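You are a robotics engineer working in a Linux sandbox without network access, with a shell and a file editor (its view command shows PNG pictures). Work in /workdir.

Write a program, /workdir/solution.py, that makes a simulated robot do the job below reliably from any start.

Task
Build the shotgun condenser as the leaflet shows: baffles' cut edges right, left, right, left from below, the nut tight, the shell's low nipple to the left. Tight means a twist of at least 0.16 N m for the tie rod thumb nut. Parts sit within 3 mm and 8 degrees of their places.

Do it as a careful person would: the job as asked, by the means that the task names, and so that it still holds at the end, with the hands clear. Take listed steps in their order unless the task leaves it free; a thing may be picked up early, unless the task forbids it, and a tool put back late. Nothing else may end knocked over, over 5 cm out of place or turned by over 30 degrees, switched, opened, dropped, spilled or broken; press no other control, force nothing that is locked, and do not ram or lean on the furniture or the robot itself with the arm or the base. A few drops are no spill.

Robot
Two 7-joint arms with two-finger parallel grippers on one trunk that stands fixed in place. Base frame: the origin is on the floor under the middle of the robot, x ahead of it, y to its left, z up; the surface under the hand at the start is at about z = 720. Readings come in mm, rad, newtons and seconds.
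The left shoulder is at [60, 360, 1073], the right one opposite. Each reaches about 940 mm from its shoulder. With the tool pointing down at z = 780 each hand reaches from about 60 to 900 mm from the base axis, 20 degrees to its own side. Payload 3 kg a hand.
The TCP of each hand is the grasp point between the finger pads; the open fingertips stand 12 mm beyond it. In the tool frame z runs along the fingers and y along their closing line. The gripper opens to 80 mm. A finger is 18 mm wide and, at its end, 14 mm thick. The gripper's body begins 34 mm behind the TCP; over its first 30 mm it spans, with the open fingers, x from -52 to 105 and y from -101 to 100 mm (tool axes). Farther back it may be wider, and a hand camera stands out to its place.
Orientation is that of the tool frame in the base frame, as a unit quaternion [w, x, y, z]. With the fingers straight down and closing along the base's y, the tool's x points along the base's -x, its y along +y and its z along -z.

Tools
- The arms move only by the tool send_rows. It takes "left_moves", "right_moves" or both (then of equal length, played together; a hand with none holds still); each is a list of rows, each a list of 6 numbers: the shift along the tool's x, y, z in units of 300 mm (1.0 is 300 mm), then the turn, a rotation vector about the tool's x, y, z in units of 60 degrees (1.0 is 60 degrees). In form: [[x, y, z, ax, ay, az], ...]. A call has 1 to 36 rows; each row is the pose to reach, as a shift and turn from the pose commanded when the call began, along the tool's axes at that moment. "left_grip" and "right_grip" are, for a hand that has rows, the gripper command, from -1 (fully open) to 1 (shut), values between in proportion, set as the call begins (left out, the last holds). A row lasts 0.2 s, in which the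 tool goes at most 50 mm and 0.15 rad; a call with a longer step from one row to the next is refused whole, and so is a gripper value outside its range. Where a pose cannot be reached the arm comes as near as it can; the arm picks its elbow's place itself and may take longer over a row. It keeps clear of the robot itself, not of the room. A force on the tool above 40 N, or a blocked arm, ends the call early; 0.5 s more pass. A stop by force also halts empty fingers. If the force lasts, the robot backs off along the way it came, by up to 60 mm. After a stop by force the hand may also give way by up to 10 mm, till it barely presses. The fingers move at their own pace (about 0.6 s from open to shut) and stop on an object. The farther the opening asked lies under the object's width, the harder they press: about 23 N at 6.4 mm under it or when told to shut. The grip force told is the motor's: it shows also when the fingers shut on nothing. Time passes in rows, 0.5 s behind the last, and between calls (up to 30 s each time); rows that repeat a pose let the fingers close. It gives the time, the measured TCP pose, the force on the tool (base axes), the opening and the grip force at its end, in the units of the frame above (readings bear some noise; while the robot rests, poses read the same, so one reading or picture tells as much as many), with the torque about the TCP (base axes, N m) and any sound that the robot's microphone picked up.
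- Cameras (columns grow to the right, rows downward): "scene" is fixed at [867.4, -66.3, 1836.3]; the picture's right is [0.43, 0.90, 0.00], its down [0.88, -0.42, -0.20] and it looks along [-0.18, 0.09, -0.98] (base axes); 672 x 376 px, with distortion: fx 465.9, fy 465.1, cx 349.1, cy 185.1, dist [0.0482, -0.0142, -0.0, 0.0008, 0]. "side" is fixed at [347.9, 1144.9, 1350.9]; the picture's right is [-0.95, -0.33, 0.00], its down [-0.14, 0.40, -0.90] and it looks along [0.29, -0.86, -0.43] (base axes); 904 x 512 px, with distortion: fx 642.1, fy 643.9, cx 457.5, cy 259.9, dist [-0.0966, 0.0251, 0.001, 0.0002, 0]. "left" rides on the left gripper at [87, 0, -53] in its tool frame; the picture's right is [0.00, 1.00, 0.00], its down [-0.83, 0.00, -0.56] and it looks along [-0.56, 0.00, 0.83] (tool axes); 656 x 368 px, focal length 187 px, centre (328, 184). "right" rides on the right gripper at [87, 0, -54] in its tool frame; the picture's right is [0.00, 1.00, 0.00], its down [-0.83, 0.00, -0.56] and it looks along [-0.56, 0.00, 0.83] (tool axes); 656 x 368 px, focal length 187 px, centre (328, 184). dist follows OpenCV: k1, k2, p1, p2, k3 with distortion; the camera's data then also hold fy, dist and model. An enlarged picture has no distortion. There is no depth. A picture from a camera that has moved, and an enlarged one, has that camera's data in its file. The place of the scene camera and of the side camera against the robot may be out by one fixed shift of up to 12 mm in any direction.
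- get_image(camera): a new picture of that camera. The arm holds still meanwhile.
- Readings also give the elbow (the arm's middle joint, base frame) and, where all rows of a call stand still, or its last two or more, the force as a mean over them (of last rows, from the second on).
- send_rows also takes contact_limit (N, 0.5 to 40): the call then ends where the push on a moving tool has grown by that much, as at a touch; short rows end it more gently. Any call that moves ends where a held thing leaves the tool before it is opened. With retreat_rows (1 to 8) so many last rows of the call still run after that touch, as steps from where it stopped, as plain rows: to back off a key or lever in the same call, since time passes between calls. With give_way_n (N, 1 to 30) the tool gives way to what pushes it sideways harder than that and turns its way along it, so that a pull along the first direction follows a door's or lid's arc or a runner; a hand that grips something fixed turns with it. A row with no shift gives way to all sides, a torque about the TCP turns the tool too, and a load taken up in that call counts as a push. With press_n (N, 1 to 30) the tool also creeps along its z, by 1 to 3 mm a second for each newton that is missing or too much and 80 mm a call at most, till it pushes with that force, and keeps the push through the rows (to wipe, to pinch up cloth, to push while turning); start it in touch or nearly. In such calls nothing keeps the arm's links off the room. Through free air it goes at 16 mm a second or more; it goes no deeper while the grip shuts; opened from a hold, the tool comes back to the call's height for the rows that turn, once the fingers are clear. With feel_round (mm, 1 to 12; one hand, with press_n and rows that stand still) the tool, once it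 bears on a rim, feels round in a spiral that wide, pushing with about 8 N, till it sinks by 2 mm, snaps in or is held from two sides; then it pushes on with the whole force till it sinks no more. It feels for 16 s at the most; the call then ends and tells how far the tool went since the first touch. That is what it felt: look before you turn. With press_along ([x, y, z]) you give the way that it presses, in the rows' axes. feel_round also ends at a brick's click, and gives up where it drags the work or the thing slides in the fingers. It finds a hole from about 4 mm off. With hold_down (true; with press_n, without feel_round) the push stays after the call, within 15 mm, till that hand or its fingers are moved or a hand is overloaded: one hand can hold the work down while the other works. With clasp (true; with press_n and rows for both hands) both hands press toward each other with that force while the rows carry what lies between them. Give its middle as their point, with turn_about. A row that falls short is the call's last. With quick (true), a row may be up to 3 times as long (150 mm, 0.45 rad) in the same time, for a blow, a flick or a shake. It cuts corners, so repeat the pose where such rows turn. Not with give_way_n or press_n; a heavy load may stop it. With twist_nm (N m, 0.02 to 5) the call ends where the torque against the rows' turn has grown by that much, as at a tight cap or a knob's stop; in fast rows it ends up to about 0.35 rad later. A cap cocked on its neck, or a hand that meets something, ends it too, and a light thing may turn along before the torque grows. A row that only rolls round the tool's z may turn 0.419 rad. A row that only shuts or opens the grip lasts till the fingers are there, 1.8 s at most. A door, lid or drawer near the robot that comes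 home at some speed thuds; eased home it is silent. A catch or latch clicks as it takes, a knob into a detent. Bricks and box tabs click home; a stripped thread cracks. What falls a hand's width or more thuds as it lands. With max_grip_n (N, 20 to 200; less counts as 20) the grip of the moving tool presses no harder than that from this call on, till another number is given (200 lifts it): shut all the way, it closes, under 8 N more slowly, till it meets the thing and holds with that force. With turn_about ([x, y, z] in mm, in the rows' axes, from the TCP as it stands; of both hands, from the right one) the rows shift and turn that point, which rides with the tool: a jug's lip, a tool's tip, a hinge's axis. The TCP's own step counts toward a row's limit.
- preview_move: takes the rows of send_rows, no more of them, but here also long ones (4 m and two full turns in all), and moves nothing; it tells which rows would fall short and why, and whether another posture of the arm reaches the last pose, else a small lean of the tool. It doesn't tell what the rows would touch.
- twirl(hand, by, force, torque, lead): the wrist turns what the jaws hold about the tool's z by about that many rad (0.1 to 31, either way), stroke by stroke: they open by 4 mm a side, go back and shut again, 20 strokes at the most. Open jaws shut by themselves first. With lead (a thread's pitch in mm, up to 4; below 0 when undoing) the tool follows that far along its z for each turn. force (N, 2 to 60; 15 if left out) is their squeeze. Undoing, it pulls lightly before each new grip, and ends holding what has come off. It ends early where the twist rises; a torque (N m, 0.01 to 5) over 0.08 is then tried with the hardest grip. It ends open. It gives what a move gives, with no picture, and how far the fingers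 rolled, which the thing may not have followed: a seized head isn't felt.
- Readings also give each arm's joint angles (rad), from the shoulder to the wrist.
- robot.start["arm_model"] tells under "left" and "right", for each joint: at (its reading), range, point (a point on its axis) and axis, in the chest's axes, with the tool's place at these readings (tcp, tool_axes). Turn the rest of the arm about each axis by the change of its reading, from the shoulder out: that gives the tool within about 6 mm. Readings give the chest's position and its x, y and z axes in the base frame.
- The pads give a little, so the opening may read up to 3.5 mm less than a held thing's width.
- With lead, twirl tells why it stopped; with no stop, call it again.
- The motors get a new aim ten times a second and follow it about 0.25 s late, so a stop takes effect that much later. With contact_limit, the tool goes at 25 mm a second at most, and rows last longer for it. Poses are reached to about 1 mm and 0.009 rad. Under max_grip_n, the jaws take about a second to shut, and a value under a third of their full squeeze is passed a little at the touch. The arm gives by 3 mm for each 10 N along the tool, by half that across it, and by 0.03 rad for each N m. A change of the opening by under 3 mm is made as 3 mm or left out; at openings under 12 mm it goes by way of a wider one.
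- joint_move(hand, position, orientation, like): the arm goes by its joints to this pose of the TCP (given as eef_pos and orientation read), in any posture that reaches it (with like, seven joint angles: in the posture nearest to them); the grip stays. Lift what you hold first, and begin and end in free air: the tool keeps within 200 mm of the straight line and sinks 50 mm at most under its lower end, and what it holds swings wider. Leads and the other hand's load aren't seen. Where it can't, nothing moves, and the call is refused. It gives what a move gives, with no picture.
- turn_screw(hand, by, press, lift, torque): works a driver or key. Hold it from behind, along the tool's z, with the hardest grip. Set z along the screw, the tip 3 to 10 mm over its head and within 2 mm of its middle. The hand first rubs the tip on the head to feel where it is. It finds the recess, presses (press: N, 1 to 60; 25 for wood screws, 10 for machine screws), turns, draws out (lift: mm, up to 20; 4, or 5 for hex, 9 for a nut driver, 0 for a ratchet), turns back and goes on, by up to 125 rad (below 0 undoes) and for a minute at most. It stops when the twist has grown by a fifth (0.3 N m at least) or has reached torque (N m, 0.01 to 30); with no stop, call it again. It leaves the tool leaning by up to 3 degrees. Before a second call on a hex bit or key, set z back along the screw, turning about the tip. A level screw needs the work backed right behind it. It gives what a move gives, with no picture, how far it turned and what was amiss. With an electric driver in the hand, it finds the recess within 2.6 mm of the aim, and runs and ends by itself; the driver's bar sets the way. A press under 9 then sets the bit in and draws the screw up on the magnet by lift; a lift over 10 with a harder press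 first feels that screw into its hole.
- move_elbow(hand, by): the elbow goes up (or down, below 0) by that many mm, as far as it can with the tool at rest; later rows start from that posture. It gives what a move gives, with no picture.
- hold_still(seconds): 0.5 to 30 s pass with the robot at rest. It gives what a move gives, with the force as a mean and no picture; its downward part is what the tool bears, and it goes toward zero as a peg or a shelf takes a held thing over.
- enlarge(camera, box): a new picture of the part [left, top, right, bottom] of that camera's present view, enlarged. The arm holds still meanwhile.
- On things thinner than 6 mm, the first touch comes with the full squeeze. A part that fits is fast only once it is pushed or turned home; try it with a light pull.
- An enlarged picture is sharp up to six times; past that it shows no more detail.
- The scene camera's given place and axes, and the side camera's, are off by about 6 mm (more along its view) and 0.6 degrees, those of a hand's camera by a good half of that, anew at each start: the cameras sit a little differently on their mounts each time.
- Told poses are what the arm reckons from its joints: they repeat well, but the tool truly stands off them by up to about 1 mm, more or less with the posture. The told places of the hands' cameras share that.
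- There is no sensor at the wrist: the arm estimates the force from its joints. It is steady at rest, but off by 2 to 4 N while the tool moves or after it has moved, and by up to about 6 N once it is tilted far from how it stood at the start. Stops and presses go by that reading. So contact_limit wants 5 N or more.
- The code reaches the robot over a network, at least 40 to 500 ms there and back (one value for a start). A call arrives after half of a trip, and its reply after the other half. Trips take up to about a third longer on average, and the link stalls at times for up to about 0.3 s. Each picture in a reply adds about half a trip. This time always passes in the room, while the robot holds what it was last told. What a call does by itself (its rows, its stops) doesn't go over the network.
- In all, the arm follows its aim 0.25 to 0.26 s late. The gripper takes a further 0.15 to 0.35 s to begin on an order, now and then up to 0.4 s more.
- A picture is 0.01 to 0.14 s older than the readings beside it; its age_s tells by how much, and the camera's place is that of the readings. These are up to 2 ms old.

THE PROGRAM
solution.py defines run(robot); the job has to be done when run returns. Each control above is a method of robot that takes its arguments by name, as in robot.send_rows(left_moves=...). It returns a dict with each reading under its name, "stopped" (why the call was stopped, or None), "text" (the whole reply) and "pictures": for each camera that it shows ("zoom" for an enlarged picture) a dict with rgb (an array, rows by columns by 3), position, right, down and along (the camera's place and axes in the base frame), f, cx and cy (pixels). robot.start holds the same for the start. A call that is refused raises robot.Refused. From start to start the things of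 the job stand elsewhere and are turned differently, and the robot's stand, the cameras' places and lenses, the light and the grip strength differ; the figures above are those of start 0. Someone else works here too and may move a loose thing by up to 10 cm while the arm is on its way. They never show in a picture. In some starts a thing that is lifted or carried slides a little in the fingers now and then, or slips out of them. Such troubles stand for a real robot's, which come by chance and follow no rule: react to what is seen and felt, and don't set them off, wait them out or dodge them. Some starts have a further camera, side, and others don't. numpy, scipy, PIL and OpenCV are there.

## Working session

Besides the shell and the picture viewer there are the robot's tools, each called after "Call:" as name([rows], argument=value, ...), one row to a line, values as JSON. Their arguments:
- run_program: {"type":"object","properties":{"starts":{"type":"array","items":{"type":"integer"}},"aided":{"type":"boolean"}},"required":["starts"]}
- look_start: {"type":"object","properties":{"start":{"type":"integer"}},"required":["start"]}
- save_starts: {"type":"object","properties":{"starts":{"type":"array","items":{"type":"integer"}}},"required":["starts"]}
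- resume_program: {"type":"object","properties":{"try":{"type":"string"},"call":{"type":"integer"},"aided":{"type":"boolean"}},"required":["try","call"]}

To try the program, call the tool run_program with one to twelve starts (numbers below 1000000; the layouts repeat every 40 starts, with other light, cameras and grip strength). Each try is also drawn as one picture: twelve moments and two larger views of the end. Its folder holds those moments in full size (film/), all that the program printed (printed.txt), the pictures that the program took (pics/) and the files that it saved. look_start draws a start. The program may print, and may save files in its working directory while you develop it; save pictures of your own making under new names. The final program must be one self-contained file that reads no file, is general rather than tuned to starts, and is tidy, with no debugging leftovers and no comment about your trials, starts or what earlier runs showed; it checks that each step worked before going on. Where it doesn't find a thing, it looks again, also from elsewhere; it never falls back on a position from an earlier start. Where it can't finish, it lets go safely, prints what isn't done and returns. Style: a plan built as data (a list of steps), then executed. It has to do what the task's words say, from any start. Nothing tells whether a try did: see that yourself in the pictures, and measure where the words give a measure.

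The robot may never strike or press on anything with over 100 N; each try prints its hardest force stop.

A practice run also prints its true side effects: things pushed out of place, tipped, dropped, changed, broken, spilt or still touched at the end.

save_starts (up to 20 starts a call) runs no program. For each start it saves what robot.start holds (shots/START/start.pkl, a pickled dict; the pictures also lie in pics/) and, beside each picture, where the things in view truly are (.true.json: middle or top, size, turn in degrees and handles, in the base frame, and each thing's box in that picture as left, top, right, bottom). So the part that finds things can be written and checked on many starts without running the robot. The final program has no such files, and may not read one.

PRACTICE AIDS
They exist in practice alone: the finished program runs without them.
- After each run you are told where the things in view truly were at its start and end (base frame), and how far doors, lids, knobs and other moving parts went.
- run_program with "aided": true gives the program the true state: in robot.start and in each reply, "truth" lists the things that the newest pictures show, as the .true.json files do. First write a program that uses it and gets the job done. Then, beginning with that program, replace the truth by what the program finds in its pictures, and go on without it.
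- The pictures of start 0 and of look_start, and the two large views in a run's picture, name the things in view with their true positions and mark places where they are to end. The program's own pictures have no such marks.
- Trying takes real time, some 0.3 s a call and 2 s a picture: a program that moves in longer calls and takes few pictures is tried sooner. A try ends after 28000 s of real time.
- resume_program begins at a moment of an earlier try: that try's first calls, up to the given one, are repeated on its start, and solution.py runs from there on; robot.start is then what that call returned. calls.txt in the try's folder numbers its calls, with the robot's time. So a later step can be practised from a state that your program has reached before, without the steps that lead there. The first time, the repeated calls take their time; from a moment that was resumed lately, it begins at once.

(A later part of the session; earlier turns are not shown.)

```bash
cd /workdir; cat src/10_geometry.py src/20_kit.py
```

```text
"""Builds the shotgun condenser.

The hand cameras are calibrated on the condenser's base. Every part is then found by matching
its edges, taken, measured in the fingers against the base, put on and checked in a picture.
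Lengths are in mm, angles in degrees unless a name says otherwise, poses are 4 x 4 matrices.
"""
import functools
import itertools
from dataclasses import dataclass

import cv2
import numpy as np
from scipy.spatial.transform import Rotation

# ---------------------------------------------------------------- poses

X, Y, Z = np.eye(3)
DOWN = np.diag([-1.0, 1.0, -1.0, 1.0])


def shift(x=0.0, y=0.0, z=0.0):
    pose = np.eye(4)
    pose[:3, 3] = x, y, z
    return pose


def turn(axis, degrees):
    pose = np.eye(4)
    pose[:3, :3] = Rotation.from_rotvec(np.multiply(axis, degrees), degrees=True).as_matrix()
    return pose


def inverse(pose):
    return np.linalg.inv(pose)


def apply(pose, points):
    return np.asarray(points, float) @ pose[:3, :3].T + pose[:3, 3]


def unit(vectors):
    return vectors / (np.linalg.norm(vectors, axis=-1, keepdims=True) + 1e-12)


def rotation_of(pose):
    """The pose's turn as a rotation vector."""
    return Rotation.from_matrix(pose[:3, :3]).as_rotvec(degrees=True)


def twist(vector):
    """The pose of a shift and a rotation vector."""
    return shift(*vector[:3]) @ turn(vector[3:], 1.0)


def about(point, motion):
    """The motion, carried out about a point."""
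    return shift(*point) @ motion @ shift(*-np.asarray(point))


def raised(pose, height):
    return shift(z=height) @ pose


def apart(a, b):
    """The distance and the angle between two poses."""
    change = inverse(a) @ b
    return np.linalg.norm(change[:3, 3]), np.degrees(np.arccos(np.clip((change[:3, :3].trace() - 1) / 2, -1, 1)))


def angle_between(a, b):
    return np.degrees(np.arccos(np.clip(unit(a) @ unit(b), -1, 1)))


def bearing(vector):
    return np.degrees(np.arctan2(vector[1], vector[0]))


def wrap(degrees, middle=0.0, period=360.0):
    return (degrees - middle + period / 2) % period - period / 2 + middle


def tool_turn(yaw, pitch=0.0, roll=0.0):
    """Fingers down; a positive pitch points them away from the hand's camera."""
    return turn(Z, yaw) @ turn(X, roll) @ turn(Y, -pitch) @ DOWN


def tool_angles(pose):
    """The yaw, pitch and roll of tool_turn."""
    return np.degrees([np.arctan2(-pose[0, 1], pose[1, 1]), np.arctan2(-pose[2, 0], -pose[2, 2]),
                       np.arcsin(np.clip(pose[2, 1], -1, 1))])


# ---------------------------------------------------------------- shapes

class Solids:
    """Boxes and cylinders, each given as (pose of its middle, half sizes, is round)."""

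    def __init__(self, members):
        self.members = list(members)
        self.poses = np.array([m[0] for m in self.members]).reshape(-1, 4, 4)
        self.halves = np.array([m[1] for m in self.members], float).reshape(-1, 1, 3)
        self.round = np.array([m[2] for m in self.members], bool).reshape(-1, 1)

    def __add__(self, other):
        return Solids(self.members + other.members)

    def at(self, pose):
        return Solids((pose @ p, half, is_round) for p, half, is_round in self.members)

    def near(self, point, distance):
        return Solids(itertools.compress(self.members, self.distances(np.array([point]))[:, 0] < distance))

    def local(self, points):
        return (points[None] - self.poses[:, None, :3, 3]) @ self.poses[:, :3, :3]

    def distances(self, points):
        local = self.local(points)
        over = np.abs(local) - self.halves
        radial = np.hypot(local[..., 0], local[..., 1]) - self.halves[..., 0]
        over[..., 0] = np.where(self.round, radial, over[..., 0])
        over[..., 1] = np.where(self.round, -1e3, over[..., 1])
        outside = np.linalg.norm(np.maximum(over, 0), axis=-1)
        return outside + np.minimum(over.max(-1), 0)

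    def distance(self, points):
        """The least distance of the points from the solids, below zero inside one."""
        return self.distances(points).min(initial=1e3)

    def hide(self, points, eye):
        """Which of the points a solid hides from the eye."""
        start = self.local(points)
        way = self.local(eye[None]) - start + 1e-9
        half = self.halves - 0.25
        ends = np.stack([(-half - start) / way, (half - start) / way])
        enter, leave = ends.min(0).max(-1), ends.max(0).min(-1)
        a = (way[..., :2] ** 2).sum(-1)
        b = (way[..., :2] * start[..., :2]).sum(-1)
        root = np.sqrt(np.maximum(b * b - a * ((start[..., :2] ** 2).sum(-1) - half[..., 0] ** 2), 0))
        enter = np.where(self.round, np.maximum(enter, (-b - root) / a), enter)
        leave = np.where(self.round, np.minimum(leave, (-b + root) / a), leave)
        return (np.maximum(enter, 0) < np.minimum(leave, 1)).any(0)


class Shape:
    """A rigid thing: its sharp edges, its round walls, its solids and points on its surface."""

    def __init__(self):
        self.edges = np.zeros((0, 2, 3))
        self.walls = []
        self.solids = Solids([])
        self.cloud = np.zeros((0, 3))

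    def joined(self, other, pose=np.eye(4)):
        both = Shape()
        both.edges = self.edges
        both.add_edge(apply(pose, other.edges[:, 0]), other.edges[:, 1] @ pose[:3, :3].T)
        both.walls = self.walls + [(apply(pose, a), apply(pose, b), ra, rb) for a, b, ra, rb in other.walls]
        both.solids = self.solids + other.solids.at(pose)
        both.cloud = np.concatenate([self.cloud, apply(pose, other.cloud)])
        return both

    def near(self, point, distance):
        """The solids and surface points about a place."""
        piece = Shape()
        piece.solids = self.solids.near(point, distance)
        piece.cloud = self.cloud[np.linalg.norm(self.cloud - point, axis=1) < distance]
        return piece

    def clearance(self, other, pose):
        """The gap to another shape that stands at the pose."""
        return min(self.solids.distance(apply(pose, other.cloud)),
                   other.solids.distance(apply(inverse(pose), self.cloud)))

    @staticmethod
    def circle(radius, z, count):
        angles = (np.arange(count) + 0.5) * 2 * np.pi / count
        out = np.stack([np.cos(angles), np.sin(angles), np.zeros(count)], 1)
        return radius * out + z * Z, np.cross(Z, out)

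    def add_edge(self, points, tangents):
        self.edges = np.concatenate([self.edges, np.stack([points, tangents], 1)])
        return self

    def ring(self, radius, z, on=np.eye(4)):
        points, tangents = self.circle(radius, z, int(20 + 2 * radius))
        return self.add_edge(apply(on, points), tangents @ on[:3, :3].T)

    def line(self, a, b):
        way = np.subtract(b, a, dtype=float)
        count = int(4 + np.linalg.norm(way) / 6)
        points = np.add(a, np.linspace(0.1, 0.9, count)[:, None] * way)
        return self.add_edge(points, np.tile(unit(way), (count, 1)))

    def keep_edges(self, test):
        self.edges = self.edges[test(self.edges[:, 0])]
        return self

    def barrel(self, z0, z1, r0, r1=None, on=np.eye(4), outlined=True, bevel=0.0):
        """A cylinder, or a cone's frustum, along z; bevelled ends hide nothing."""
        r1 = r0 if r1 is None else r1
        if outlined:
            self.walls.append((apply(on, z0 * Z), apply(on, z1 * Z), r0, r1))
        count = 1 if r0 == r1 else 5
        heights, radii = np.linspace(z0 + bevel, z1 - bevel, count + 1), np.linspace(r0, r1, count + 1)
        for k in range(count):
            radius, half = radii[k:k + 2].min(), (heights[k + 1] - heights[k]) / 2
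            self.solids += Solids([(on @ shift(z=heights[k] + half), (radius, radius, half), True)])
        for t in np.linspace(0, 1, int(2 + (z1 - z0) / 12)):
            radius = r0 + t * (r1 - r0)
            points = self.circle(radius, z0 + t * (z1 - z0), int(6 + 1.2 * radius))[0]
            self.cloud = np.concatenate([self.cloud, apply(on, points)])
        return self

    def box(self, xs, ys, zs, on=np.eye(4), spacing=20.0):
        low, high = np.sort([xs, ys, zs], axis=1).T.astype(float)
        self.solids += Solids([(on @ shift(*(low + high) / 2), (high - low) / 2, False)])
        if spacing:
            steps = [np.linspace(a, b, int(2 + (b - a) / spacing)) for a, b in zip(low, high)]
            grid = np.stack(np.meshgrid(*steps), -1).reshape(-1, 3)
            on_edge = ((grid == low) | (grid == high)).sum(1) >= 2
            self.cloud = np.concatenate([self.cloud, apply(on, grid[on_edge])])
        return self

    def outline(self, pose, eye, blockers=None):
        """Points and tangents of the edges that show from the eye, well clear of the blockers' own."""
        eye_local = apply(inverse(pose), eye)
        pieces = [self.edges]
        for a, b, ra, rb in self.walls:
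            length = np.linalg.norm(b - a)
            axis = (b - a) / length
            height = (eye_local - a) @ axis
            out = eye_local - a - height * axis
            cosine = (ra + (rb - ra) * height / length) / (np.linalg.norm(out) + 1e-9)
            if abs(cosine) > 0.9:
                continue
            t = np.linspace(0.08, 0.92, int(5 + length / 4))[:, None]
            for side in (-1, 1):
                rim = cosine * unit(out) + side * np.sqrt(1 - cosine ** 2) * np.cross(axis, unit(out))
                way = b + rb * rim - a - ra * rim
                pieces.append(np.stack([a + ra * rim + t * way, np.tile(unit(way), (len(t), 1))], 1))
        edges = np.concatenate(pieces)
        edges = edges[~self.solids.hide(edges[:, 0], eye_local)]
        points, tangents = apply(pose, edges[:, 0]), edges[:, 1] @ pose[:3, :3].T
        if blockers is not None:
            aside = 0.8 * unit(np.cross(Z, eye - points))
            shown = ~(blockers.hide(points + aside, eye) | blockers.hide(points - aside, eye))
            points, tangents = points[shown], tangents[shown]
        return points, tangents


# ---------------------------------------------------------------- the kit
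# A part's origin is the middle of its underside as built. The station's origin is where the
# tie rod's axis meets the mat's top.

HOLES = [(11, 11), (11, -11), (-11, -11), (-11, 11)]
TABLE_Z, PLATE_Z, SEAT_Z, PLUG_Z, ROD_TIP_Z = -12.0, 16.0, 36.0, 48.0, 151.5
TUBE_LENGTH, SHELL_LENGTH, SPACER_HEIGHT, BAFFLE_THICKNESS, SHEET_THICKNESS = 103.0, 103.1, 15.0, 2.5, 6.0
CUT_Y = 13.5
MAT_X, MAT_Y = (-170, 126), (-417, 417)
TUBE_PEGS = [(80, y) for y in (180, 240, 300, 360)]
BAFFLE_PINS = [(0, y) for y in (135, 215, 295, 375)]
SPACER_PEGS = [(-80, y) for y in (165, 215, 265, 315, 365)]
SHEET_PIN, NUT_PEG, SHELL_DISC = (-60, -190), (-60, -290), (65, -220)
PIN_SEAT_Z = 12.0


def base_shape():
    shape = Shape().box((-60, 60), (-90, 90), (0, PLATE_Z))
    corners = [(-59.3, -89.3), (59.3, -89.3), (59.3, 89.3), (-59.3, 89.3)]
    for a, b in zip(corners, corners[1:] + corners[:1]):
        shape.line((*a, PLATE_Z), (*b, PLATE_Z))
    for z0, z1, radius in ((PLATE_Z, 22, 42), (22, SEAT_Z, 28.5), (SEAT_Z, PLUG_Z, 25)):
        shape.barrel(z0, z1, radius).ring(radius, z0).ring(radius, z1)
    for hole in HOLES:
        shape.ring(7.45, PLUG_Z, shift(*hole))
    return shape.barrel(PLUG_Z, ROD_TIP_Z, 2.42)


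def tube_shape():
    shape = Shape().barrel(0, TUBE_LENGTH, 6.35, bevel=1.5)
    return shape.ring(5.85, 0).ring(5.85, TUBE_LENGTH).ring(5.35, TUBE_LENGTH)


def spacer_shape():
    shape = Shape().barrel(0, SPACER_HEIGHT, 7.2)
    for z in (0, SPACER_HEIGHT):
        shape.ring(7.2, z).ring(3.85, z)
    return shape


def baffle_shape():
    top = BAFFLE_THICKNESS
    shape = Shape().barrel(0, top, 24.85, outlined=False).ring(24.85, 0).ring(24.85, top).ring(3.55, top)
    for hole in HOLES:
        shape.ring(7.27, top, shift(*hole))
    shape.keep_edges(lambda points: points[:, 1] < CUT_Y - 0.5)
    shape.cloud = shape.cloud[shape.cloud[:, 1] < CUT_Y]
    return shape.line((-4.2, CUT_Y, top), (4.2, CUT_Y, top))


def sheet_shape():
    top = SHEET_THICKNESS
    shape = Shape().barrel(0, top, 24.85, outlined=False).ring(24.85, 0).ring(24.85, top).ring(3.9, top)
    for hole in HOLES:
        shape.ring(7.65, top, shift(*hole))
    return shape


def nut_shape():
    shape = Shape().barrel(0, 5, 7.5, outlined=False).barrel(5, 14.2, 11.7).barrel(13, 15, 10.7, outlined=False)
    return shape.ring(7.5, 0).ring(2.9, 0).ring(11.7, 5.1).ring(10.72, 15).ring(2.9, 15)


def shell_shape(nipples=True):
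    """The low nipple points along +y."""
    shape = Shape().barrel(0, SHELL_LENGTH, 27, bevel=0.3).ring(26.85, 0).ring(26.85, SHELL_LENGTH)
    for z, side in ((29.8, 1), (SHELL_LENGTH - 29.8, -1)) if nipples else ():
        on = shift(z=z) @ turn(X, -90 * side)
        shape.barrel(28, 45.3, 6.35, on=on).barrel(45.3, 52.3, 7.25, 5.65, on=on)
        shape.ring(7.25, 45.3, on).ring(5.65, 52.3, on)
    return shape


def cone_shape():
    shape = Shape().barrel(0, 17.9, 28.5).barrel(17.9, 48, 25.8, 11.3).barrel(48, 68.1, 11.3)
    return shape.ring(28.5, 0).ring(28.5, 17.9).ring(11.3, 48).ring(11.3, 68.1).ring(10.07, 68.1)


def fixtures_shape():
    """The table, the mat with its pegs, and the room that the leaflet's easel may take."""
    shape = Shape().box((-800, 800), (-1200, 1200), (TABLE_Z - 60, TABLE_Z), spacing=None)
    shape.box(MAT_X, MAT_Y, (TABLE_Z - 60, 0), spacing=None)
    posts = ([(p, 5.2, 25) for p in TUBE_PEGS] + [(p, 2.6, 8) for p in SPACER_PEGS]
             + [(p, 9, PIN_SEAT_Z) for p in BAFFLE_PINS + [SHEET_PIN]]
             + [(p, 2.6, 19) for p in BAFFLE_PINS + [SHEET_PIN]] + [(NUT_PEG, 2.2, 5), (SHELL_DISC, 23, 6)])
    for place, radius, height in posts:
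        shape.barrel(0, height, radius, on=shift(*place))
    return shape.box((0, 30), (70, 700), (0, 300), on=shift(165, 0, TABLE_Z) @ turn(Y, 30), spacing=None)


@functools.lru_cache(maxsize=None)
def finger_shape(opening):
    """The fingers in the tool's frame."""
    shape = Shape()
    for side in (-1, 1):
        inner = side * opening / 2
        shape.box((-9, 9), (inner, inner + side * 14), (-7, 12), spacing=6)
        shape.box((-10, 10), (inner + side * 6, inner + side * 21), (-16, -7), spacing=10)
        shape.box((-11, 11), (inner + side * 3, inner + side * 27), (-34, -16), spacing=10)
    return shape


def palm_shape():
    """The gripper's body, its camera and the wrist in the tool's frame, with some room to spare."""
    return (Shape().box((-25, 25), (-105, 105), (-105, -31)).box((-59, 35), (-27, 27), (-105, -48))
            .box((22, 117), (-23, 23), (-120, -52)).box((-65, 65), (-65, 65), (-270, -105), spacing=60))


BASE, PALM = base_shape(), palm_shape()
GROUND = BASE.joined(fixtures_shape())


@dataclass(eq=False)
class Kind:
    """A kind of part: how it looks, how it can lie and how it can be held."""
    name: str
    shape: Shape
    height: float
    width: float                    # between the fingers
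    grip_height: float              # where on its axis the pads take it
    attitudes: dict                 # for each tilt in which it can rest, the yaws that look different
    tolerance: float                # the step in which it is searched for
    homes: tuple = ()               # its poses on the kit's pegs
    period: int = 0                 # the turn about its axis that leaves it the same; 0 for any
    flip: np.ndarray = None         # the axis of a half turn that leaves it the same
    spins: tuple = tuple(range(0, 360, 15))     # the tool's yaws at which it can be held
    plain: Shape = None             # its shape without the features on its side

    @property
    def middle(self):
        return self.height / 2 * Z

    def rests(self, tilts):
        """Its poses on a level top, with its middle over the origin."""
        poses = [turn(Z, yaw) @ turn(Y, tilt) @ shift(*-self.middle) for tilt in tilts for yaw in self.attitudes[tilt]]
        return [raised(pose, -apply(pose, self.shape.cloud)[:, 2].min()) for pose in poses]


TUBE = Kind("tube", tube_shape(), TUBE_LENGTH, 12.7, 97, {0: [0], 90: range(0, 180, 6)}, 2.0, flip=X,
            homes=tuple(shift(*peg) for peg in TUBE_PEGS))
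SPACER = Kind("spacer", spacer_shape(), SPACER_HEIGHT, 14.4, 10, {0: [0], 90: range(0, 180, 15)}, 1.2, flip=X)
BAFFLE = Kind("baffle", baffle_shape(), BAFFLE_THICKNESS, 49.7, 1, {0: range(0, 360, 15)}, 1.5, period=360, flip=Y,
              homes=tuple(shift(*pin, PIN_SEAT_Z) @ turn(Z, 180 * k) for k, pin in enumerate(BAFFLE_PINS)),
              spins=(75, 90, 105, 255, 270, 285))
SHEET = Kind("tube sheet", sheet_shape(), SHEET_THICKNESS, 49.7, 4, {0: range(0, 90, 15)}, 1.5, period=90, flip=X,
             homes=(shift(*SHEET_PIN, PIN_SEAT_Z),))
NUT = Kind("thumb nut", nut_shape(), 15.0, 23.0, 10, {0: [0], 180: [0], 90: range(0, 360, 20)}, 1.2)
SHELL = Kind("shell", shell_shape(), SHELL_LENGTH, 54.4, 95, {0: [0], 90: range(0, 180, 6)}, 2.0, period=360, flip=X,
             plain=shell_shape(nipples=False))
CONE = Kind("cone", cone_shape(), 68.0, 22.6, 60, {0: [0], 16: range(0, 360, 45), 109: range(0, 360, 15)}, 2.0)


@dataclass(eq=False)
class Part:
    kind: Kind
    pose: np.ndarray

    @property
    def middle(self):
        return apply(self.pose, self.kind.middle)

    @property
    def cloud(self):
        return apply(self.pose, self.kind.shape.cloud)

    @property
    def tilt(self):
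        return angle_between(self.pose[:3, 2], Z)

    def poses(self):
        """Its pose, and the same turned over where that makes no difference."""
        if self.kind.flip is None:
            return [self.pose]
        return [self.pose, self.pose @ about(self.kind.middle, turn(self.kind.flip, 180))]


def with_parts(shape, parts):
    return functools.reduce(lambda whole, part: whole.joined(part.kind.shape, part.pose), parts, shape)
```

```bash
cd /workdir; cat src/30_vision.py src/35_finding.py src/40_hand.py
```

```text
# ---------------------------------------------------------------- matching shapes to pictures

def told_pose(picture):
    """The camera's pose as the picture gives it."""
    u, _, vt = np.linalg.svd(np.array([picture["right"], picture["down"], picture["along"]], float).T)
    pose = shift(*picture["position"])
    pose[:3, :3] = u @ vt
    return pose


def pieced(tiles):
    """One picture of tiles that lie one above the other, their exposures evened out."""
    even = [tiles[0].astype(np.float32)]
    for tile in tiles[1:]:
        even.append(tile * np.median((even[-1][-2:].mean(0) + 1) / (tile[:2].mean(0) + 1), axis=0))
    whole = np.concatenate(even)
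    return whole * np.mean(tiles) / whole.mean()


class View:
    """A picture and its camera in the station's frame; mount corrects the camera's told pose."""

    def __init__(self, picture, station, mount, blockers=None):
        self.told = inverse(station) @ told_pose(picture)
        self.camera = self.told @ mount
        self.focal = picture["f"]
        self.centre = np.array([picture["cx"], picture["cy"]], float)
        self.image = cv2.GaussianBlur(picture["rgb"].astype(np.float32), (0, 0), 0.8)
        self.size = np.array(self.image.shape[1::-1])
        self.blockers = blockers
        self.fields = {}

    @property
    def eye(self):
        return self.camera[:3, 3]

    def local(self, points):
        return (np.asarray(points, float) - self.eye) @ self.camera[:3, :3]

    def project(self, points):
        local = self.local(points)
        return self.centre + self.focal * local[..., :2] / np.maximum(local[..., 2:], 1.0)

    def pixels_per_mm(self, point):
        return self.focal / max(self.local(point)[2], 20.0)

    def shows(self, pixels, margin=2):
        return ((pixels > margin) & (pixels < self.size - 1 - margin)).all(-1)

    def outline(self, shape, pose, blocked=True):
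        """The shape's unhidden edge points, their pixels, and the edge's normals there."""
        points, tangents = shape.outline(pose, self.eye, self.blockers if blocked else None)
        pixels = self.project(points)
        along = unit(self.project(points + 0.1 * tangents) - pixels)
        return points, pixels, along[:, ::-1] * (1, -1)

    def edge_field(self, scale):
        """Edge strength (0 to 1) and doubled edge angle as a complex picture, shrunk by scale."""
        if scale not in self.fields:
            image = cv2.resize(self.image, None, fx=1 / scale, fy=1 / scale, interpolation=cv2.INTER_AREA)
            if scale > 1:
                image = cv2.GaussianBlur(image, (0, 0), 0.6)
            slope = (cv2.Sobel(image, -1, 1, 0) + 1j * cv2.Sobel(image, -1, 0, 1)) / 8
            doubled = (slope * slope).sum(-1) / ((np.abs(slope) ** 2).sum(-1) + 16.0)
            self.fields[scale] = np.pad(doubled, 1).astype(np.complex64)
        return self.fields[scale]

    def agreement(self, shape, pose, offsets, tolerance, most_points):
        """How well the picture's edges follow the outline, for each offset of the pose."""
        points, _, normals = self.outline(shape, pose, blocked=np.ptp(offsets) < 40)
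        if len(points) < 8:
            return np.zeros(len(offsets))
        chosen = np.linspace(0, len(points) - 1, min(len(points), most_points)).astype(int)
        scale = int(np.clip(round(tolerance * self.pixels_per_mm(points.mean(0))), 1, 16))
        edge_field = self.edge_field(scale)
        local = (self.local(points[chosen])[None] + (offsets @ self.camera[:3, :3])[:, None]).astype(np.float32)
        zoom = np.float32(self.focal / scale) / np.maximum(local[..., 2], 1)
        origin = ((self.centre + 0.5) / scale + 1).astype(np.float32)
        columns = np.clip(local[..., 0] * zoom + origin[0], 0, edge_field.shape[1] - 1).astype(np.int32)
        rows = np.clip(local[..., 1] * zoom + origin[1], 0, edge_field.shape[0] - 1).astype(np.int32)
        expected = (normals[chosen, 0] - 1j * normals[chosen, 1]) ** 2
        return (edge_field[rows, columns] * expected.astype(np.complex64)).real.mean(1)

    def nearest_edges(self, pixels, normals, reach):
        """The signed distance along each normal to the likeliest edge, and a weight for it."""
        steps = np.arange(-reach - 1, reach + 1.01, 0.5)
        line = pixels[:, None] + normals[:, None] * steps[:, None]
        along = (normals[:, ::-1] * (1, -1))[:, None]
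        colours = sum(cv2.remap(self.image, (line + k * along).astype(np.float32), None, cv2.INTER_LINEAR,
                                borderMode=cv2.BORDER_REPLICATE) for k in (-1, 0, 1)) / 3
        slope = np.linalg.norm(colours[:, 2:] - colours[:, :-2], axis=2)
        before, here, after, steps = slope[:, :-2], slope[:, 1:-1], slope[:, 2:], steps[2:-2]
        merit = ((here >= after) & (here > before)) * np.minimum(here, 15) * np.exp(-(steps / reach) ** 2)
        best = np.arange(len(pixels)), merit.argmax(1)
        bend = np.minimum(before[best] - 2 * here[best] + after[best], -1e-6)
        distance = steps[best[1]] + np.clip(0.25 * (before[best] - after[best]) / bend, -0.5, 0.5)
        return distance, np.clip((here[best] - 1.5) / 5, 0, 1) * (merit[best] > 0)

    def constraints(self, shape, pose, reach_mm):
        """Edge points, how their pixels move across the edge per mm, their misses and weights."""
        points, pixels, normals = self.outline(shape, pose)
        shown = self.shows(pixels)
        if not shown.any():
            return np.zeros((0, 3)), np.zeros((0, 3)), np.zeros(0), np.zeros(0), np.zeros(0)
        points, pixels, normals = points[shown], pixels[shown], normals[shown]
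        reach = float(np.clip(round(reach_mm * self.pixels_per_mm(points.mean(0))), 2, 24))
        misses, weights = self.nearest_edges(pixels, normals, reach)
        depthwise = -((pixels - self.centre) * normals).sum(1, keepdims=True)
        slopes = np.hstack([self.focal * normals, depthwise]) / self.local(points)[:, 2:]
        return points, slopes @ self.camera[:3, :3].T, misses, weights, np.full(len(points), reach)


def motion_rows(points, slopes, pose):
    """How the edge pixels move with a twist in the pose's own axes."""
    axes = pose[:3, :3]
    return np.hstack([slopes @ axes, np.radians(np.cross(points - pose[:3, 3], slopes) @ axes)])


def robust_step(rows, misses, weights, reaches, spread, so_far):
    """The change that best explains the misses, held back by the prior's spread."""
    prior = 1 / np.maximum(spread, 1e-4) ** 2
    step = np.zeros(len(prior))
    for _ in range(6):
        trust = weights / (1 + (3 * (misses - rows @ step) / reaches) ** 2) ** 2
        step = np.linalg.solve((rows.T * trust) @ rows + np.diag(prior), (rows.T * trust) @ misses - prior * so_far)
    return step


def quality(views, shape, pose):
    """The share of the outline that the pictures bear out, from about 0 to 1."""
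    return float(np.mean([v.agreement(shape, pose, np.zeros((1, 3)), 0.25, 999)[0] for v in views]))


def refine(views, shape, pose, spread, pivot=None, reach=2.0):
    """Fits the pose to the edges; spread is its doubt as a twist about the pivot's axes."""
    pivot = pose if pivot is None else pivot
    relative, total = inverse(pivot) @ pose, np.zeros(6)
    for reach_mm in np.geomspace(reach, 0.35, 7):
        found = [v.constraints(shape, pivot @ relative, reach_mm) for v in views]
        points, slopes, *rest = map(np.concatenate, zip(*found))
        step = robust_step(motion_rows(points, slopes, pivot), *rest, np.array(spread, float), total)
        pivot, total = pivot @ twist(step), total + step
    return pivot @ relative


def search(views, shape, poses, offsets, tolerance, count=1, most_points=70):
    """The best matches among the poses, each tried at all offsets, as (score, pose)."""
    matches = []
    for pose in poses:
        scores = sum(v.agreement(shape, pose, offsets, tolerance, most_points) for v in views) / len(views)
        for _ in range(count):
            best = scores.argmax()
            matches.append((float(scores[best]), shift(*offsets[best]) @ pose))
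            scores[np.linalg.norm(offsets - offsets[best], axis=1) < 5 * tolerance] = -1
    return sorted(matches, key=lambda match: -match[0])


def grid(step, x=0.0, y=0.0, z=0.0):
    """Offsets within the given distances from zero."""
    axes = [step * np.arange(-int(size / step), int(size / step) + 1) for size in (x, y, z)]
    return np.stack(np.meshgrid(*axes), -1).reshape(-1, 3)


def calibrate(views, pose):
    """The base's pose and the camera's mount that together fit views from several sides."""
    spread = np.array([20, 20, 20, 0.1, 0.1, 5, 4, 4, 4, 0.5, 0.5, 0.5])
    mount, total = np.eye(4), np.zeros(12)
    seen = [search([v], BASE, [pose], grid(1.0, 14, 14), 1.0, most_points=200)[0][1] for v in views]
    for stage, reach_mm in enumerate((0, 0, 2.5, 2.0, 1.5, 1.0, 0.7, 0.5, 0.4, 0.4)):
        blocks = []
        for view, rough in zip(views, seen):
            points, slopes, misses, weights, reaches = view.constraints(BASE, pose, reach_mm)
            if stage < 2:
                view_shift = view.told @ inverse(view.camera) @ (pose[:3, 3].tolist() + [1])
                misses = slopes @ (view.camera[:3, :3] @ view.told[:3, :3].T @ (rough[:3, 3] - view_shift[:3]))
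                weights, reaches = np.full(len(points), 0.005), np.full(len(points), 60.0)
            rows = np.hstack([motion_rows(points, slopes, pose), -motion_rows(points, slopes, view.camera)])
            blocks.append((rows, misses, weights, reaches))
        step = robust_step(*map(np.concatenate, zip(*blocks)), spread, total)
        pose, mount, total = pose @ twist(step[:6]), mount @ twist(step[6:]), total + step
        for view in views:
            view.camera = view.told @ mount
    return pose, mount


# ---------------------------------------------------------------- finding parts

LEVELS = (TABLE_Z, 0.0, 6.0, PIN_SEAT_Z, PLATE_Z)


def shown_share(view, part, shape):
    shown, whole = (len(view.outline(shape, part.pose, blocked)[0]) for blocked in (True, False))
    return shown / whole


def evidence(view, part, shape):
    """The match of a part, marked down where much of it is hidden."""
    return quality([view], shape, part.pose) * min(1.0, 2 * shown_share(view, part, shape))


def best_of(view, parts, shape):
    return max(((evidence(view, part, shape), part) for part in parts), key=lambda match: match[0])


def borne(view, part):
    """The part, slid along the line of sight onto each top that can bear it."""
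    sight = part.middle - view.eye
    for level in LEVELS:
        moved = Part(part.kind, shift(*sight * (level - part.cloud[:, 2].min()) / sight[2]) @ part.pose)
        gap = GROUND.solids.distance(moved.cloud)
        if gap > -4 and min(gap, GROUND.solids.distance(moved.pose[None, :3, 3])) < 1.5:
            yield moved


def spun(view, part, span=180):
    """The part, turned about its axis to where its side features match best."""
    if part.kind.plain is None:
        return part
    spins = [part.pose @ turn(Z, angle) for angle in range(-span, span, 4)]
    pose = search([view], part.kind.shape, spins, np.zeros((1, 3)), 1.2, most_points=999)[0][1]
    return Part(part.kind, refine([view], part.kind.shape, pose, (0, 0, 0, 0, 0, 5)))


def settled(view, rough):
    """The best fit near a rough pose, as (evidence, part): on a level top or else in any attitude."""
    kind, shape = rough.kind, rough.kind.plain or rough.kind.shape

    def fit(part, spread):
        return Part(kind, refine([view], shape, part.pose, spread, shift(*part.middle), 1.5 * kind.tolerance))

    def centred(part):
        offsets = grid(kind.tolerance / 2, 3 * kind.tolerance, 3 * kind.tolerance)
        return Part(kind, search([view], shape, [part.pose], offsets, kind.tolerance / 2)[0][1])

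    starts = list(borne(view, centred(rough))) or [rough]
    score, level = best_of(view, [fit(part, (3, 3, 0.3, 0, 0, 8)) for part in starts], shape)
    free = fit(fit(level, (3, 3, 3, 8, 8, 8)), (3, 3, 3, 8, 8, 8))
    free_score = evidence(view, free, shape)
    leaning = free_score > score + 0.15 and abs(GROUND.solids.distance(free.cloud)) < 2.5
    return (free_score, free) if leaning else (score, level)


def pieces(middle, half, largest):
    """The middles of equal pieces of an area, and their half size."""
    counts = np.ceil(np.divide(half, largest)).astype(int)
    size = np.divide(half, counts)
    return [middle + (2 * np.array(k) + 1) * size - half for k in np.ndindex(*counts)], size


def leads(view, kind, middle, half, tilts):
    """Rough matches of a kind of part in an area, as (score, part)."""
    places, size = pieces(middle, half, 50)
    poses = [shift(*place) @ rest for rest in kind.rests(tilts) for place in places]
    offsets = grid(kind.tolerance, *size + kind.tolerance)
    matches = search([view], kind.plain or kind.shape, poses, offsets, kind.tolerance, count=4)
    distinct = []
    for score, pose in matches[:200]:
        part = Part(kind, pose)
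        if score > 0.2 and all(np.linalg.norm(part.middle - other.middle) > 6 for other in distinct):
            distinct.append(part)
    shape = kind.plain or kind.shape
    distinct = [part for part in distinct if shown_share(view, part, shape) > 0.4]
    return [settled(view, part) for part in distinct[:8]]


def in_fingers(view, part, tool):
    """The best fit of a held part, as (evidence, part); it may have slid or tipped between the pads."""
    kind, shape = part.kind, part.kind.plain or part.kind.shape
    pivot = tool.copy()
    pivot[:3, 3] = apply(part.pose, kind.grip_height * Z)
    tips = sorted(np.arange(-45, 45.1, np.clip(150 / kind.height, 1.5, 3)), key=abs)
    poses = [pivot @ turn(Y, tip) @ inverse(pivot) @ part.pose for tip in tips]
    slid = search([view], shape, poses, grid(1.0, 9, 0, 12) @ tool[:3, :3].T, 1.0, most_points=120)[0][1]
    kept, free = (0.5, 0.5, 0.5, 0.4, 0.4, 1.5), (4, 1, 4, 0.7, 8, 4)
    fits = [Part(kind, refine([view], shape, pose, spread, pivot))
            for pose, spread in ((part.pose, kept), (part.pose, free), (slid, free))]
    scores = [evidence(view, fit, shape) for fit in fits]
    note("fits", *[f"{s:.2f}{show(inverse(pivot) @ f.pose @ inverse(part.pose) @ pivot)}" for s, f in zip(scores, fits)])  #dev
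    best = int(np.argmax(np.subtract(scores, (0, 0.03, 0.06))))
    return scores[best], fits[best]
# ---------------------------------------------------------------- the hands

SHOULDERS = {"left": (60, 360, 1073), "right": (60, -360, 1073)}
EASIEST_YAW = {"left": -45, "right": 45}
WRIST_REACH, WRIST_BACK, WRIST_OFFSET, WRIST_YAW_RANGE = 719.0, 207.0, 88.0, 150.0
TABLE_HEIGHT, FULL_OPENING = 720.0, 80.0


class Mishap(Exception):
    """Something did not go as planned; the step is to be tried again."""


class Hand:
    """An arm with its gripper and camera. Its poses are given in the station's frame."""

    def __init__(self, robot, side):
        self.robot, self.side = robot, side
        self.mount, self.calibrated, self.unreached = np.eye(4), False, []
        self.set_station(shift(z=TABLE_HEIGHT - TABLE_Z))
        self.read(robot.start)
        self.aim = self.measured
        self.lens = robot.start["pictures"][side]
        self.camera_in_tool = inverse(self.measured) @ told_pose(self.lens)

    def read(self, reply):
        w, *xyz = reply[f"{self.side}_orientation"]
        self.measured = shift(*reply[f"{self.side}_eef_pos"])
        self.measured[:3, :3] = Rotation.from_quat([*xyz, w]).as_matrix()
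        self.gap = reply[f"{self.side}_finger_gap"]
        self.reply = reply

    def follow(self, reply, aim=None):
        """Takes in a reply; the aim is kept only where the arm has got there."""
        self.read(reply)
        arrived = aim is not None and not reply["stopped"] and np.less(apart(aim, self.measured), (1.8, 1.0)).all()
        self.aim = aim if arrived else self.measured

    @property
    def pose(self):
        return inverse(self.station) @ self.aim

    @property
    def fingers(self):
        return finger_shape(round(self.gap)).solids.at(self.pose)

    def set_station(self, station):
        self.station, self.shoulder = station, apply(inverse(station), SHOULDERS[self.side])

    def heading(self, position):
        return bearing(position - self.shoulder)

    def yaw_strain(self, pose):
        return wrap(tool_angles(pose)[0] - self.heading(pose[:3, 3]) - EASIEST_YAW[self.side])

    def coordinates(self, pose):
        """Position, yaw, pitch and roll, with the yaw counted within the wrist's range."""
        angles = tool_angles(pose)
        angles[0] = wrap(angles[0], self.heading(pose[:3, 3]) + EASIEST_YAW[self.side])
        return np.r_[pose[:3, 3], angles]

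    def reach_left(self, pose):
        """How much farther the arm could stretch at this pose."""
        flange = apply(pose, -WRIST_BACK * Z) - self.shoulder
        along = flange @ pose[:3, 2]
        return WRIST_REACH - np.hypot(along, np.linalg.norm(flange - along * pose[:3, 2]) - WRIST_OFFSET)

    def reaches(self, pose):
        return (self.reach_left(pose) > 3 and abs(self.yaw_strain(pose)) < WRIST_YAW_RANGE
                and not any(np.less(apart(pose, other), (150, 20)).all() for other in self.unreached))

    def path(self, poses, step, step_angle=7.3):
        """Poses in small steps from the present one through the given ones."""
        corners, steps = [self.coordinates(p) for p in (self.pose, *poses)], []
        for a, b in zip(corners, corners[1:]):
            count = max(np.linalg.norm(b[:3] - a[:3]) / step, np.linalg.norm(b[3:] - a[3:]) / step_angle)
            steps += list(np.linspace(a, b, int(count + 0.9999) + 1)[1:])
        return [shift(*c[:3]) @ tool_turn(*c[3:]) for c in steps or corners[-1:]]

    def rows(self, poses):
        changes = [inverse(self.pose) @ pose for pose in poses]
        return [np.r_[change[:3, 3] / 300, rotation_of(change) / 60].tolist() for change in changes]

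    def move(self, *poses, step=45.0, opening=None, feel=None):
        """Goes through the poses. With feel, a touch of that many N ends the move and is reported."""
        options = {} if feel is None else {"contact_limit": feel}
        if opening is not None:
            options[f"{self.side}_grip"] = 1 - 2 * opening / FULL_OPENING
        ahead = self.path(poses, step)
        while ahead:
            rows = list(itertools.takewhile(lambda row: np.linalg.norm(row[3:]) < 2.6, self.rows(ahead[:36])))
            reply = self.robot.send_rows(**{f"{self.side}_moves": rows}, **options)
            self.follow(reply, self.station @ ahead[len(rows) - 1])
            ahead = ahead[len(rows):]
            if reply["stopped"]:
                if feel is None or "left the tool" in reply["stopped"]:
                    raise Mishap(reply["stopped"])
                return True
        if feel is None and np.greater(apart(self.pose, poses[-1]), (5, 3)).any():
            self.unreached.append(poses[-1])
            raise Mishap("the arm fell short")
        return False

    def grip(self, opening):
        self.move(self.pose, opening=opening)

    def look(self, points, blockers, tiles=1):
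        """A picture that just shows the points, pieced together from so many enlargements at the most."""
        size = np.array(self.lens["rgb"].shape[1::-1], float)
        local = apply(inverse(self.pose @ self.camera_in_tool @ self.mount), points)
        pixels = (self.lens["cx"], self.lens["cy"]) + self.lens["f"] * local[:, :2] / np.maximum(local[:, 2:], 20)
        low, high = np.clip([pixels.min(0) - 2, pixels.max(0) + 2], 0, size)
        tile = size * np.clip(max((high - low) / size / (1, tiles)), 1 / 6, 0.99)
        count = int(np.clip(np.ceil((high - low)[1] / tile[1] - 0.01), 1, size[1] // tile[1]))
        whole = tile * (1, count)
        corner = np.clip((low + high - whole) / 2, 0, size - whole)
        boxes = [np.r_[corner + tile * (0, k), corner + tile * (1, k + 1)].tolist() for k in range(count)]
        pictures = [self.robot.enlarge(camera=self.side, box=box)["pictures"]["zoom"] for box in boxes]
        self.tiles = pictures  #dev
        picture = dict(pictures[-1], cy=pictures[0]["cy"], rgb=pieced([p["rgb"] for p in pictures]))
        self.aim = told_pose(picture) @ inverse(self.camera_in_tool)
        return View(picture, self.station, self.mount, blockers + self.fingers)
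```

```bash
cd /workdir; cat src/50_holds.py src/60_bench.py
```

```text
# ---------------------------------------------------------------- choosing how to hold a part

PITCHES = (0, 8, -8, 16, -16, 26, -26, 36, -36, 45, -45, 55, -55, -70)
STYLES = [(abs(pitch) + 1.5 * abs(side) + cost, (pitch, side, bite)) for pitch in PITCHES
          for side in (0, 3, -3, 5.5, -5.5) for bite, cost in ((4, 0), (7, 4), (9.5, 14))] + [(40, (0, 0, 11.9))]
HEADROOM, RELEASE_GAP = 14.0, 6.0


@dataclass(eq=False)
class Target:
    """A place for a part; the heights are those of its underside."""
    seat: np.ndarray
    entry: float                    # where it first meets something
    releases: tuple                 # where it may be let go, the best first; below the seat, on a touch
    steepest: float = 90.0          # the most that the tool may be pitched
    yaws: tuple = tuple(range(0, 360, 15))
    slack: float = 3.0              # how far above its place of release it may come to a stop
    final: bool = True

    def at(self, height, spin):
        return raised(self.seat, height - self.seat[2, 3]) @ turn(Z, spin)


@dataclass(eq=False)
class Drop:
    target: Target
    pose: np.ndarray                # the part's pose as it is let go
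    hold: np.ndarray                # the hold for which it was chosen

    @property
    def tool(self):
        return self.pose @ self.hold


@dataclass(eq=False)
class Carry:
    hand: Hand
    part: Part
    hold: np.ndarray                # the tool's pose in the part's frame
    opening: float
    drop: Drop

    @property
    def pick(self):
        return self.part.pose @ self.hold


@functools.lru_cache(maxsize=None)
def hand_shape(opening):
    return finger_shape(opening).joined(PALM)


@functools.lru_cache(maxsize=None)
def hold_pose(height, pitch, side, bite):
    """The tool's pose when its pads take a part's axis at that height."""
    return shift(z=height) @ tool_turn(0, pitch) @ shift(-side, 0, -bite)


def overhead(tool, top, kind=None, hold=None):
    """The tool's pose raised till the hand and what it holds pass over the given top."""
    lowest = apply(tool, hand_shape(40).cloud)[:, 2].min()
    if kind is not None:
        lowest = min(lowest, apply(tool @ inverse(hold), kind.shape.cloud)[:, 2].min())
    return raised(tool, max(0.0, top + HEADROOM - lowest))


def cheapest(options, work_out, bound=np.inf):
    """The best of (cost, option) pairs, where work_out gives an option's further cost and its result."""
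    best = None
    for cost, option in sorted(options, key=lambda pair: pair[0]):
        if cost >= bound:
            break
        further, result = work_out(option)
        if cost + further < bound:
            bound, best = cost + further, result
    return (np.inf, None) if best is None else (bound, best)


def crowding(room, tool, opening):
    """A cost for how near the hand comes to other things on its way down to a pose."""
    gap = 3.0
    if room.solids.distance(apply(tool, hand_shape(round(opening)).cloud[::7])) < 0.8:
        return np.inf
    for height in (0, 12, 40):
        gap = min(gap, room.clearance(hand_shape(round(opening)), raised(tool, height)))
        if gap < 0.8:
            return np.inf
    return 10 * (3 - gap)


def turning(hand, tool):
    return abs(wrap(tool_angles(tool)[0] - hand.heading(tool[:3, 3]))) / 25


class Chooser:
    """Chooses holds with which a hand can take a part of one kind and bring it to one of the targets."""

    def __init__(self, hand, kind, targets, room, top):
        self.hand, self.kind, self.targets, self.top = hand, kind, targets, top
        self.rooms = {target: room.near(target.at(target.releases[0], 0)[:3, 3], 300) for target in targets}
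        self.known_drops = {}

    def reaches(self, tool, hold):
        return self.hand.reaches(tool) and self.hand.reaches(overhead(tool, self.top, self.kind, hold))

    def drop(self, hold):
        """The best way of letting go with this hold, as (cost, drop)."""
        options = []
        for target in self.targets:
            if angle_between(hold[:3, 2], -Z) > target.steepest:
                continue
            keyed = self.kind.period and target.final
            spins = range(0, 360, self.kind.period) if keyed else np.subtract(target.yaws, tool_angles(hold)[0])
            for (rank, height), spin in itertools.product(enumerate(target.releases), spins):
                drop = Drop(target, target.at(height, spin), hold)
                if self.reaches(drop.tool, hold):
                    options.append((6 * rank + turning(self.hand, drop.tool), drop))

        def work_out(drop):
            room, eye = self.rooms[drop.target], (drop.tool @ self.hand.camera_in_tool)[:3, 3]
            hidden = room.solids.hide(apply(drop.pose, self.kind.shape.cloud[::3]), eye).mean()
            return crowding(room, drop.tool, self.kind.width + RELEASE_GAP) + 25 * hidden, drop

        return cheapest(options, work_out)

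    def picks(self, part):
        """The holds that the hand can reach on the part as it lies, with their costs."""
        for pose in part.poses():
            level = bearing(pose[2, :2]) if np.hypot(*pose[2, :2]) > 0.1 and len(self.kind.spins) > 6 else 0.0
            for spin in np.add(self.kind.spins, level):
                spun_pose = pose @ turn(Z, spin)
                if abs(spun_pose[2, 1]) > 0.3:
                    continue
                for cost, style in STYLES:
                    tool = spun_pose @ hold_pose(self.kind.grip_height, *style)
                    if tool[2, 2] < -0.6 and self.hand.reaches(tool):
                        lean = angle_between(tool[:3, 2], -Z) / 4 + 30 * abs(spun_pose[2, 1])
                        yield cost + lean + turning(self.hand, tool), (pose, spin, style)

    def carry(self, part, room, bound=np.inf):
        """The best way of taking the part from among the room's other things, as (cost, carry)."""
        room = room.near(part.middle, 300)

        def work_out(option):
            pose, spin, style = option
            hold = turn(Z, spin) @ hold_pose(self.kind.grip_height, *style)
            key = style, round(spin % self.kind.period, 1) if self.kind.period and self.targets[0].final else 0
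            if key not in self.known_drops:
                self.known_drops[key] = self.drop(hold)
            drop_cost, drop = self.known_drops[key]
            if drop is None or not self.reaches(pose @ hold, hold):
                return np.inf, None
            gaps = [(0, self.kind.width + 12), (6, self.kind.width + 6)]
            cost, opening = cheapest(gaps, lambda gap: (crowding(room, pose @ hold, gap), gap))
            drop = Drop(drop.target, drop.tool @ inverse(hold), hold)
            return drop_cost + cost, Carry(self.hand, Part(self.kind, pose), hold, opening, drop)

        return cheapest(self.picks(part), work_out, bound)
# ---------------------------------------------------------------- the bench: looking and moving about

OTHER_SIDE = {"left": "right", "right": "left"}
PARKING = {"left": (380, 450, 1050), "right": (380, -450, 1050)}
FIRST_LOOKOUTS = [(560, -150, 1060), (480, 50, 1060), (660, -300, 1060)]
AREAS = {"left": ((-25, 215), (175, 300)), "right": ((45, -275), (255, 215))}
VANTAGES = [(0, 0, 300), (30, 150, 260), (-40, -150, 260)]
SURE = 0.55


def corners(middle, half, heights=(TABLE_Z, 30)):
    return np.array(list(itertools.product(*zip(np.subtract(middle, half), np.add(middle, half)), heights)), float)


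def around(points, margin):
    return np.concatenate([points + margin * way for way in (X, Y, Z, -X, -Y, -Z)])


class Bench:
    """What is known of the parts, and the hand that is at work."""

    def __init__(self, robot):
        self.robot = robot
        self.hands = {side: Hand(robot, side) for side in SHOULDERS}
        self.hand = None
        self.loose, self.built = [], []
        self.carry = None
        self.lost_at = {}

    @property
    def top(self):
        return max([ROD_TIP_Z] + [part.cloud[:, 2].max() for part in self.built])

    def room(self, without=None):
        return with_parts(GROUND, [part for part in self.loose + self.built if part is not without])

    def known(self, kind):
        return [part for part in self.loose if part.kind is kind]

    def look(self, points, without=None, tiles=1):
        return self.hand.look(points, self.room(without).solids, tiles)

    def overhead(self, tool):
        load = (self.carry.part.kind, self.carry.hold) if self.carry else ()
        return overhead(tool, self.top, *load)

    def ascent(self):
        """Poses that take the hand straight up, gently at first, till it passes over everything."""
        start = self.hand.pose
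        end = self.overhead(start)
        return [raised(start, h) for h in (2, 5, 10, 18, 30) if start[2, 3] + h < end[2, 3]] + [end]

    def travel(self, pose, opening=None):
        """Goes up, over everything, and straight down to the pose."""
        hand = self.hand
        if np.linalg.norm((pose - hand.pose)[:2, 3]) < 25 and apart(hand.pose, pose)[1] < 10:
            return hand.move(pose, opening=opening)
        ascent, arrival = self.ascent(), self.overhead(pose)
        halfway = (hand.coordinates(ascent[-1]) + hand.coordinates(arrival)) / 2
        halfway = self.overhead(shift(*halfway[:3]) @ tool_turn(*halfway[3:]))
        return hand.move(*ascent, halfway, arrival, pose, opening=opening)

    def within_reach(self, pose):
        """The pose, drawn toward the shoulder as far as it has to be."""
        inward = unit((self.hand.shoulder - pose[:3, 3]) * (1, 1, 0))
        while self.hand.reach_left(pose) < 10:
            pose = shift(*10 * inward) @ pose
        return pose

    def park(self):
        self.travel(inverse(self.hand.station) @ shift(*PARKING[self.hand.side]) @ DOWN, FULL_OPENING)

    def use(self, side):
        """Makes this the hand at work, with the other one out of the way."""
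        if self.hand is not self.hands[side]:
            self.hand = self.hands[OTHER_SIDE[side]]
            self.park()
            self.hand = self.hands[side]
        if not self.hand.calibrated:
            self.calibrate()

    def find_base(self):
        """Finds the base roughly, and sets the station's frame there."""
        hand = self.hand
        for lookout in FIRST_LOOKOUTS:
            self.travel(inverse(hand.station) @ shift(*lookout) @ DOWN, FULL_OPENING)
            middle = hand.pose[:2, 3] + (120, 90)
            view = hand.look(corners(middle, (260, 260)), Solids([]))
            poses = [shift(*middle + step) for step in itertools.product((-120, 0, 120), repeat=2)]
            score, pose = search([view], BASE, poses, grid(2.5, 60, 60), 2.5, most_points=120)[0]
            note("base", score, show(hand.station @ pose))  #dev
            if score > 0.5:
                return hand.set_station(hand.station @ pose)
        raise Mishap("the base is not to be seen")

    def calibrate(self):
        """Looks at the base from several sides, to learn where it is and how the camera sits."""
        hand, other = self.hand, self.hands[OTHER_SIDE[self.hand.side]]
        if not other.calibrated:
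            self.find_base()
        heading, views = hand.heading(np.zeros(3)), []
        for yaw, pitch, back in ((65, 0, 60), (0, -30, 130), (-65, 0, 60), (0, 25, 50)):
            position = apply(turn(Z, heading), (-back - abs(yaw) / 5, -yaw / 2.5, 200))
            self.travel(self.within_reach(shift(*position) @ tool_turn(heading + yaw, pitch)), FULL_OPENING)
            views.append(hand.look(corners((0, 0), (65, 95)), with_parts(Shape(), self.built).solids))
        pose, mount = calibrate(views, np.eye(4))
        note("calibrated", hand.side, show(hand.station @ pose), show(mount), quality(views, BASE, pose))  #dev
        if quality(views, BASE, pose) < SURE:
            raise Mishap("the pictures of the base do not agree")
        hand.set_station(hand.station @ pose)
        hand.mount, hand.calibrated = mount, True
        if not other.calibrated:
            other.set_station(hand.station)

    def confirm(self, part):
        """Looks closely at a part that is thought to lie somewhere; corrects its pose if it is there."""
        view = self.look(around(part.cloud, 12), without=part)
        score, seen = settled(view, part)
        note("confirm", part.kind.name, score, show(part.pose), "->", show(seen.pose))  #dev
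        if score < SURE:
            return False
        part.pose = spun(view, seen).pose
        return True

    def is_new(self, part):
        return with_parts(BASE, self.loose + self.built).solids.distance(part.middle[None]) > 0.5

    def scan(self, kind, wanted, area, vantage):
        """Looks over an area, from a vantage, till the wanted number of parts of a kind is known."""
        middle, half = np.array(area, float)
        if self.hand is None or abs(middle[1]) > 150:
            self.use("left" if middle[1] > 0 else "right")
        self.travel(self.within_reach(shift(middle[0] - half[0] + 150, middle[1]) @ shift(*vantage) @ DOWN),
                    FULL_OPENING)
        for home in kind.homes:
            part = Part(kind, home)
            if (abs(part.middle[:2] - middle) < half).all() and self.is_new(part) and self.confirm(part):
                self.loose.append(part)
        if len(self.known(kind)) >= wanted:
            return
        cells, size = pieces(middle, half, np.multiply(kind.tolerance, (75, 125)))
        views = [self.look(corners(cell, size + 5 + kind.height / 3)) for cell in cells]
        for tilts in (list(kind.attitudes)[:1], list(kind.attitudes)[1:]):
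            found = []
            for view, cell in zip(views, cells):
                view.blockers += with_parts(Shape(), self.known(kind)).solids
                found += leads(view, kind, cell, size, tilts)
            found = [match for match in sorted(found, key=lambda match: -match[0]) if match[0] > 0.4]
            note("leads", kind.name, tilts, [(round(a, 2), p.middle.round().astype(int).tolist()) for a, p in found[:8]])  #dev
            for _, part in found[:wanted + 3]:
                if self.is_new(part) and self.confirm(part) and self.is_new(part):
                    self.loose.append(part)
                    if len(self.known(kind)) >= wanted:
                        return

    def find(self, kind, wanted, side):
        """Looks for parts of a kind from more and more places; the later ones only if none is known."""
        places = [(AREAS[side], vantage) for vantage in VANTAGES]
        if kind in self.lost_at:
            area = self.lost_at.pop(kind)[:2], (150, 150)
            near = [(area, vantage) for vantage in VANTAGES]
            places = near[:2] + places[:1] + near[2:] + places[1:]
        places += [(AREAS[OTHER_SIDE[side]], vantage) for vantage in VANTAGES]
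        for k, (area, vantage) in enumerate(places):
            if len(self.known(kind)) >= (wanted if k < 3 else 1):
                return
            self.scan(kind, wanted, area, vantage)
        if not self.known(kind):
            raise Mishap(f"no {kind.name} is to be seen")
```

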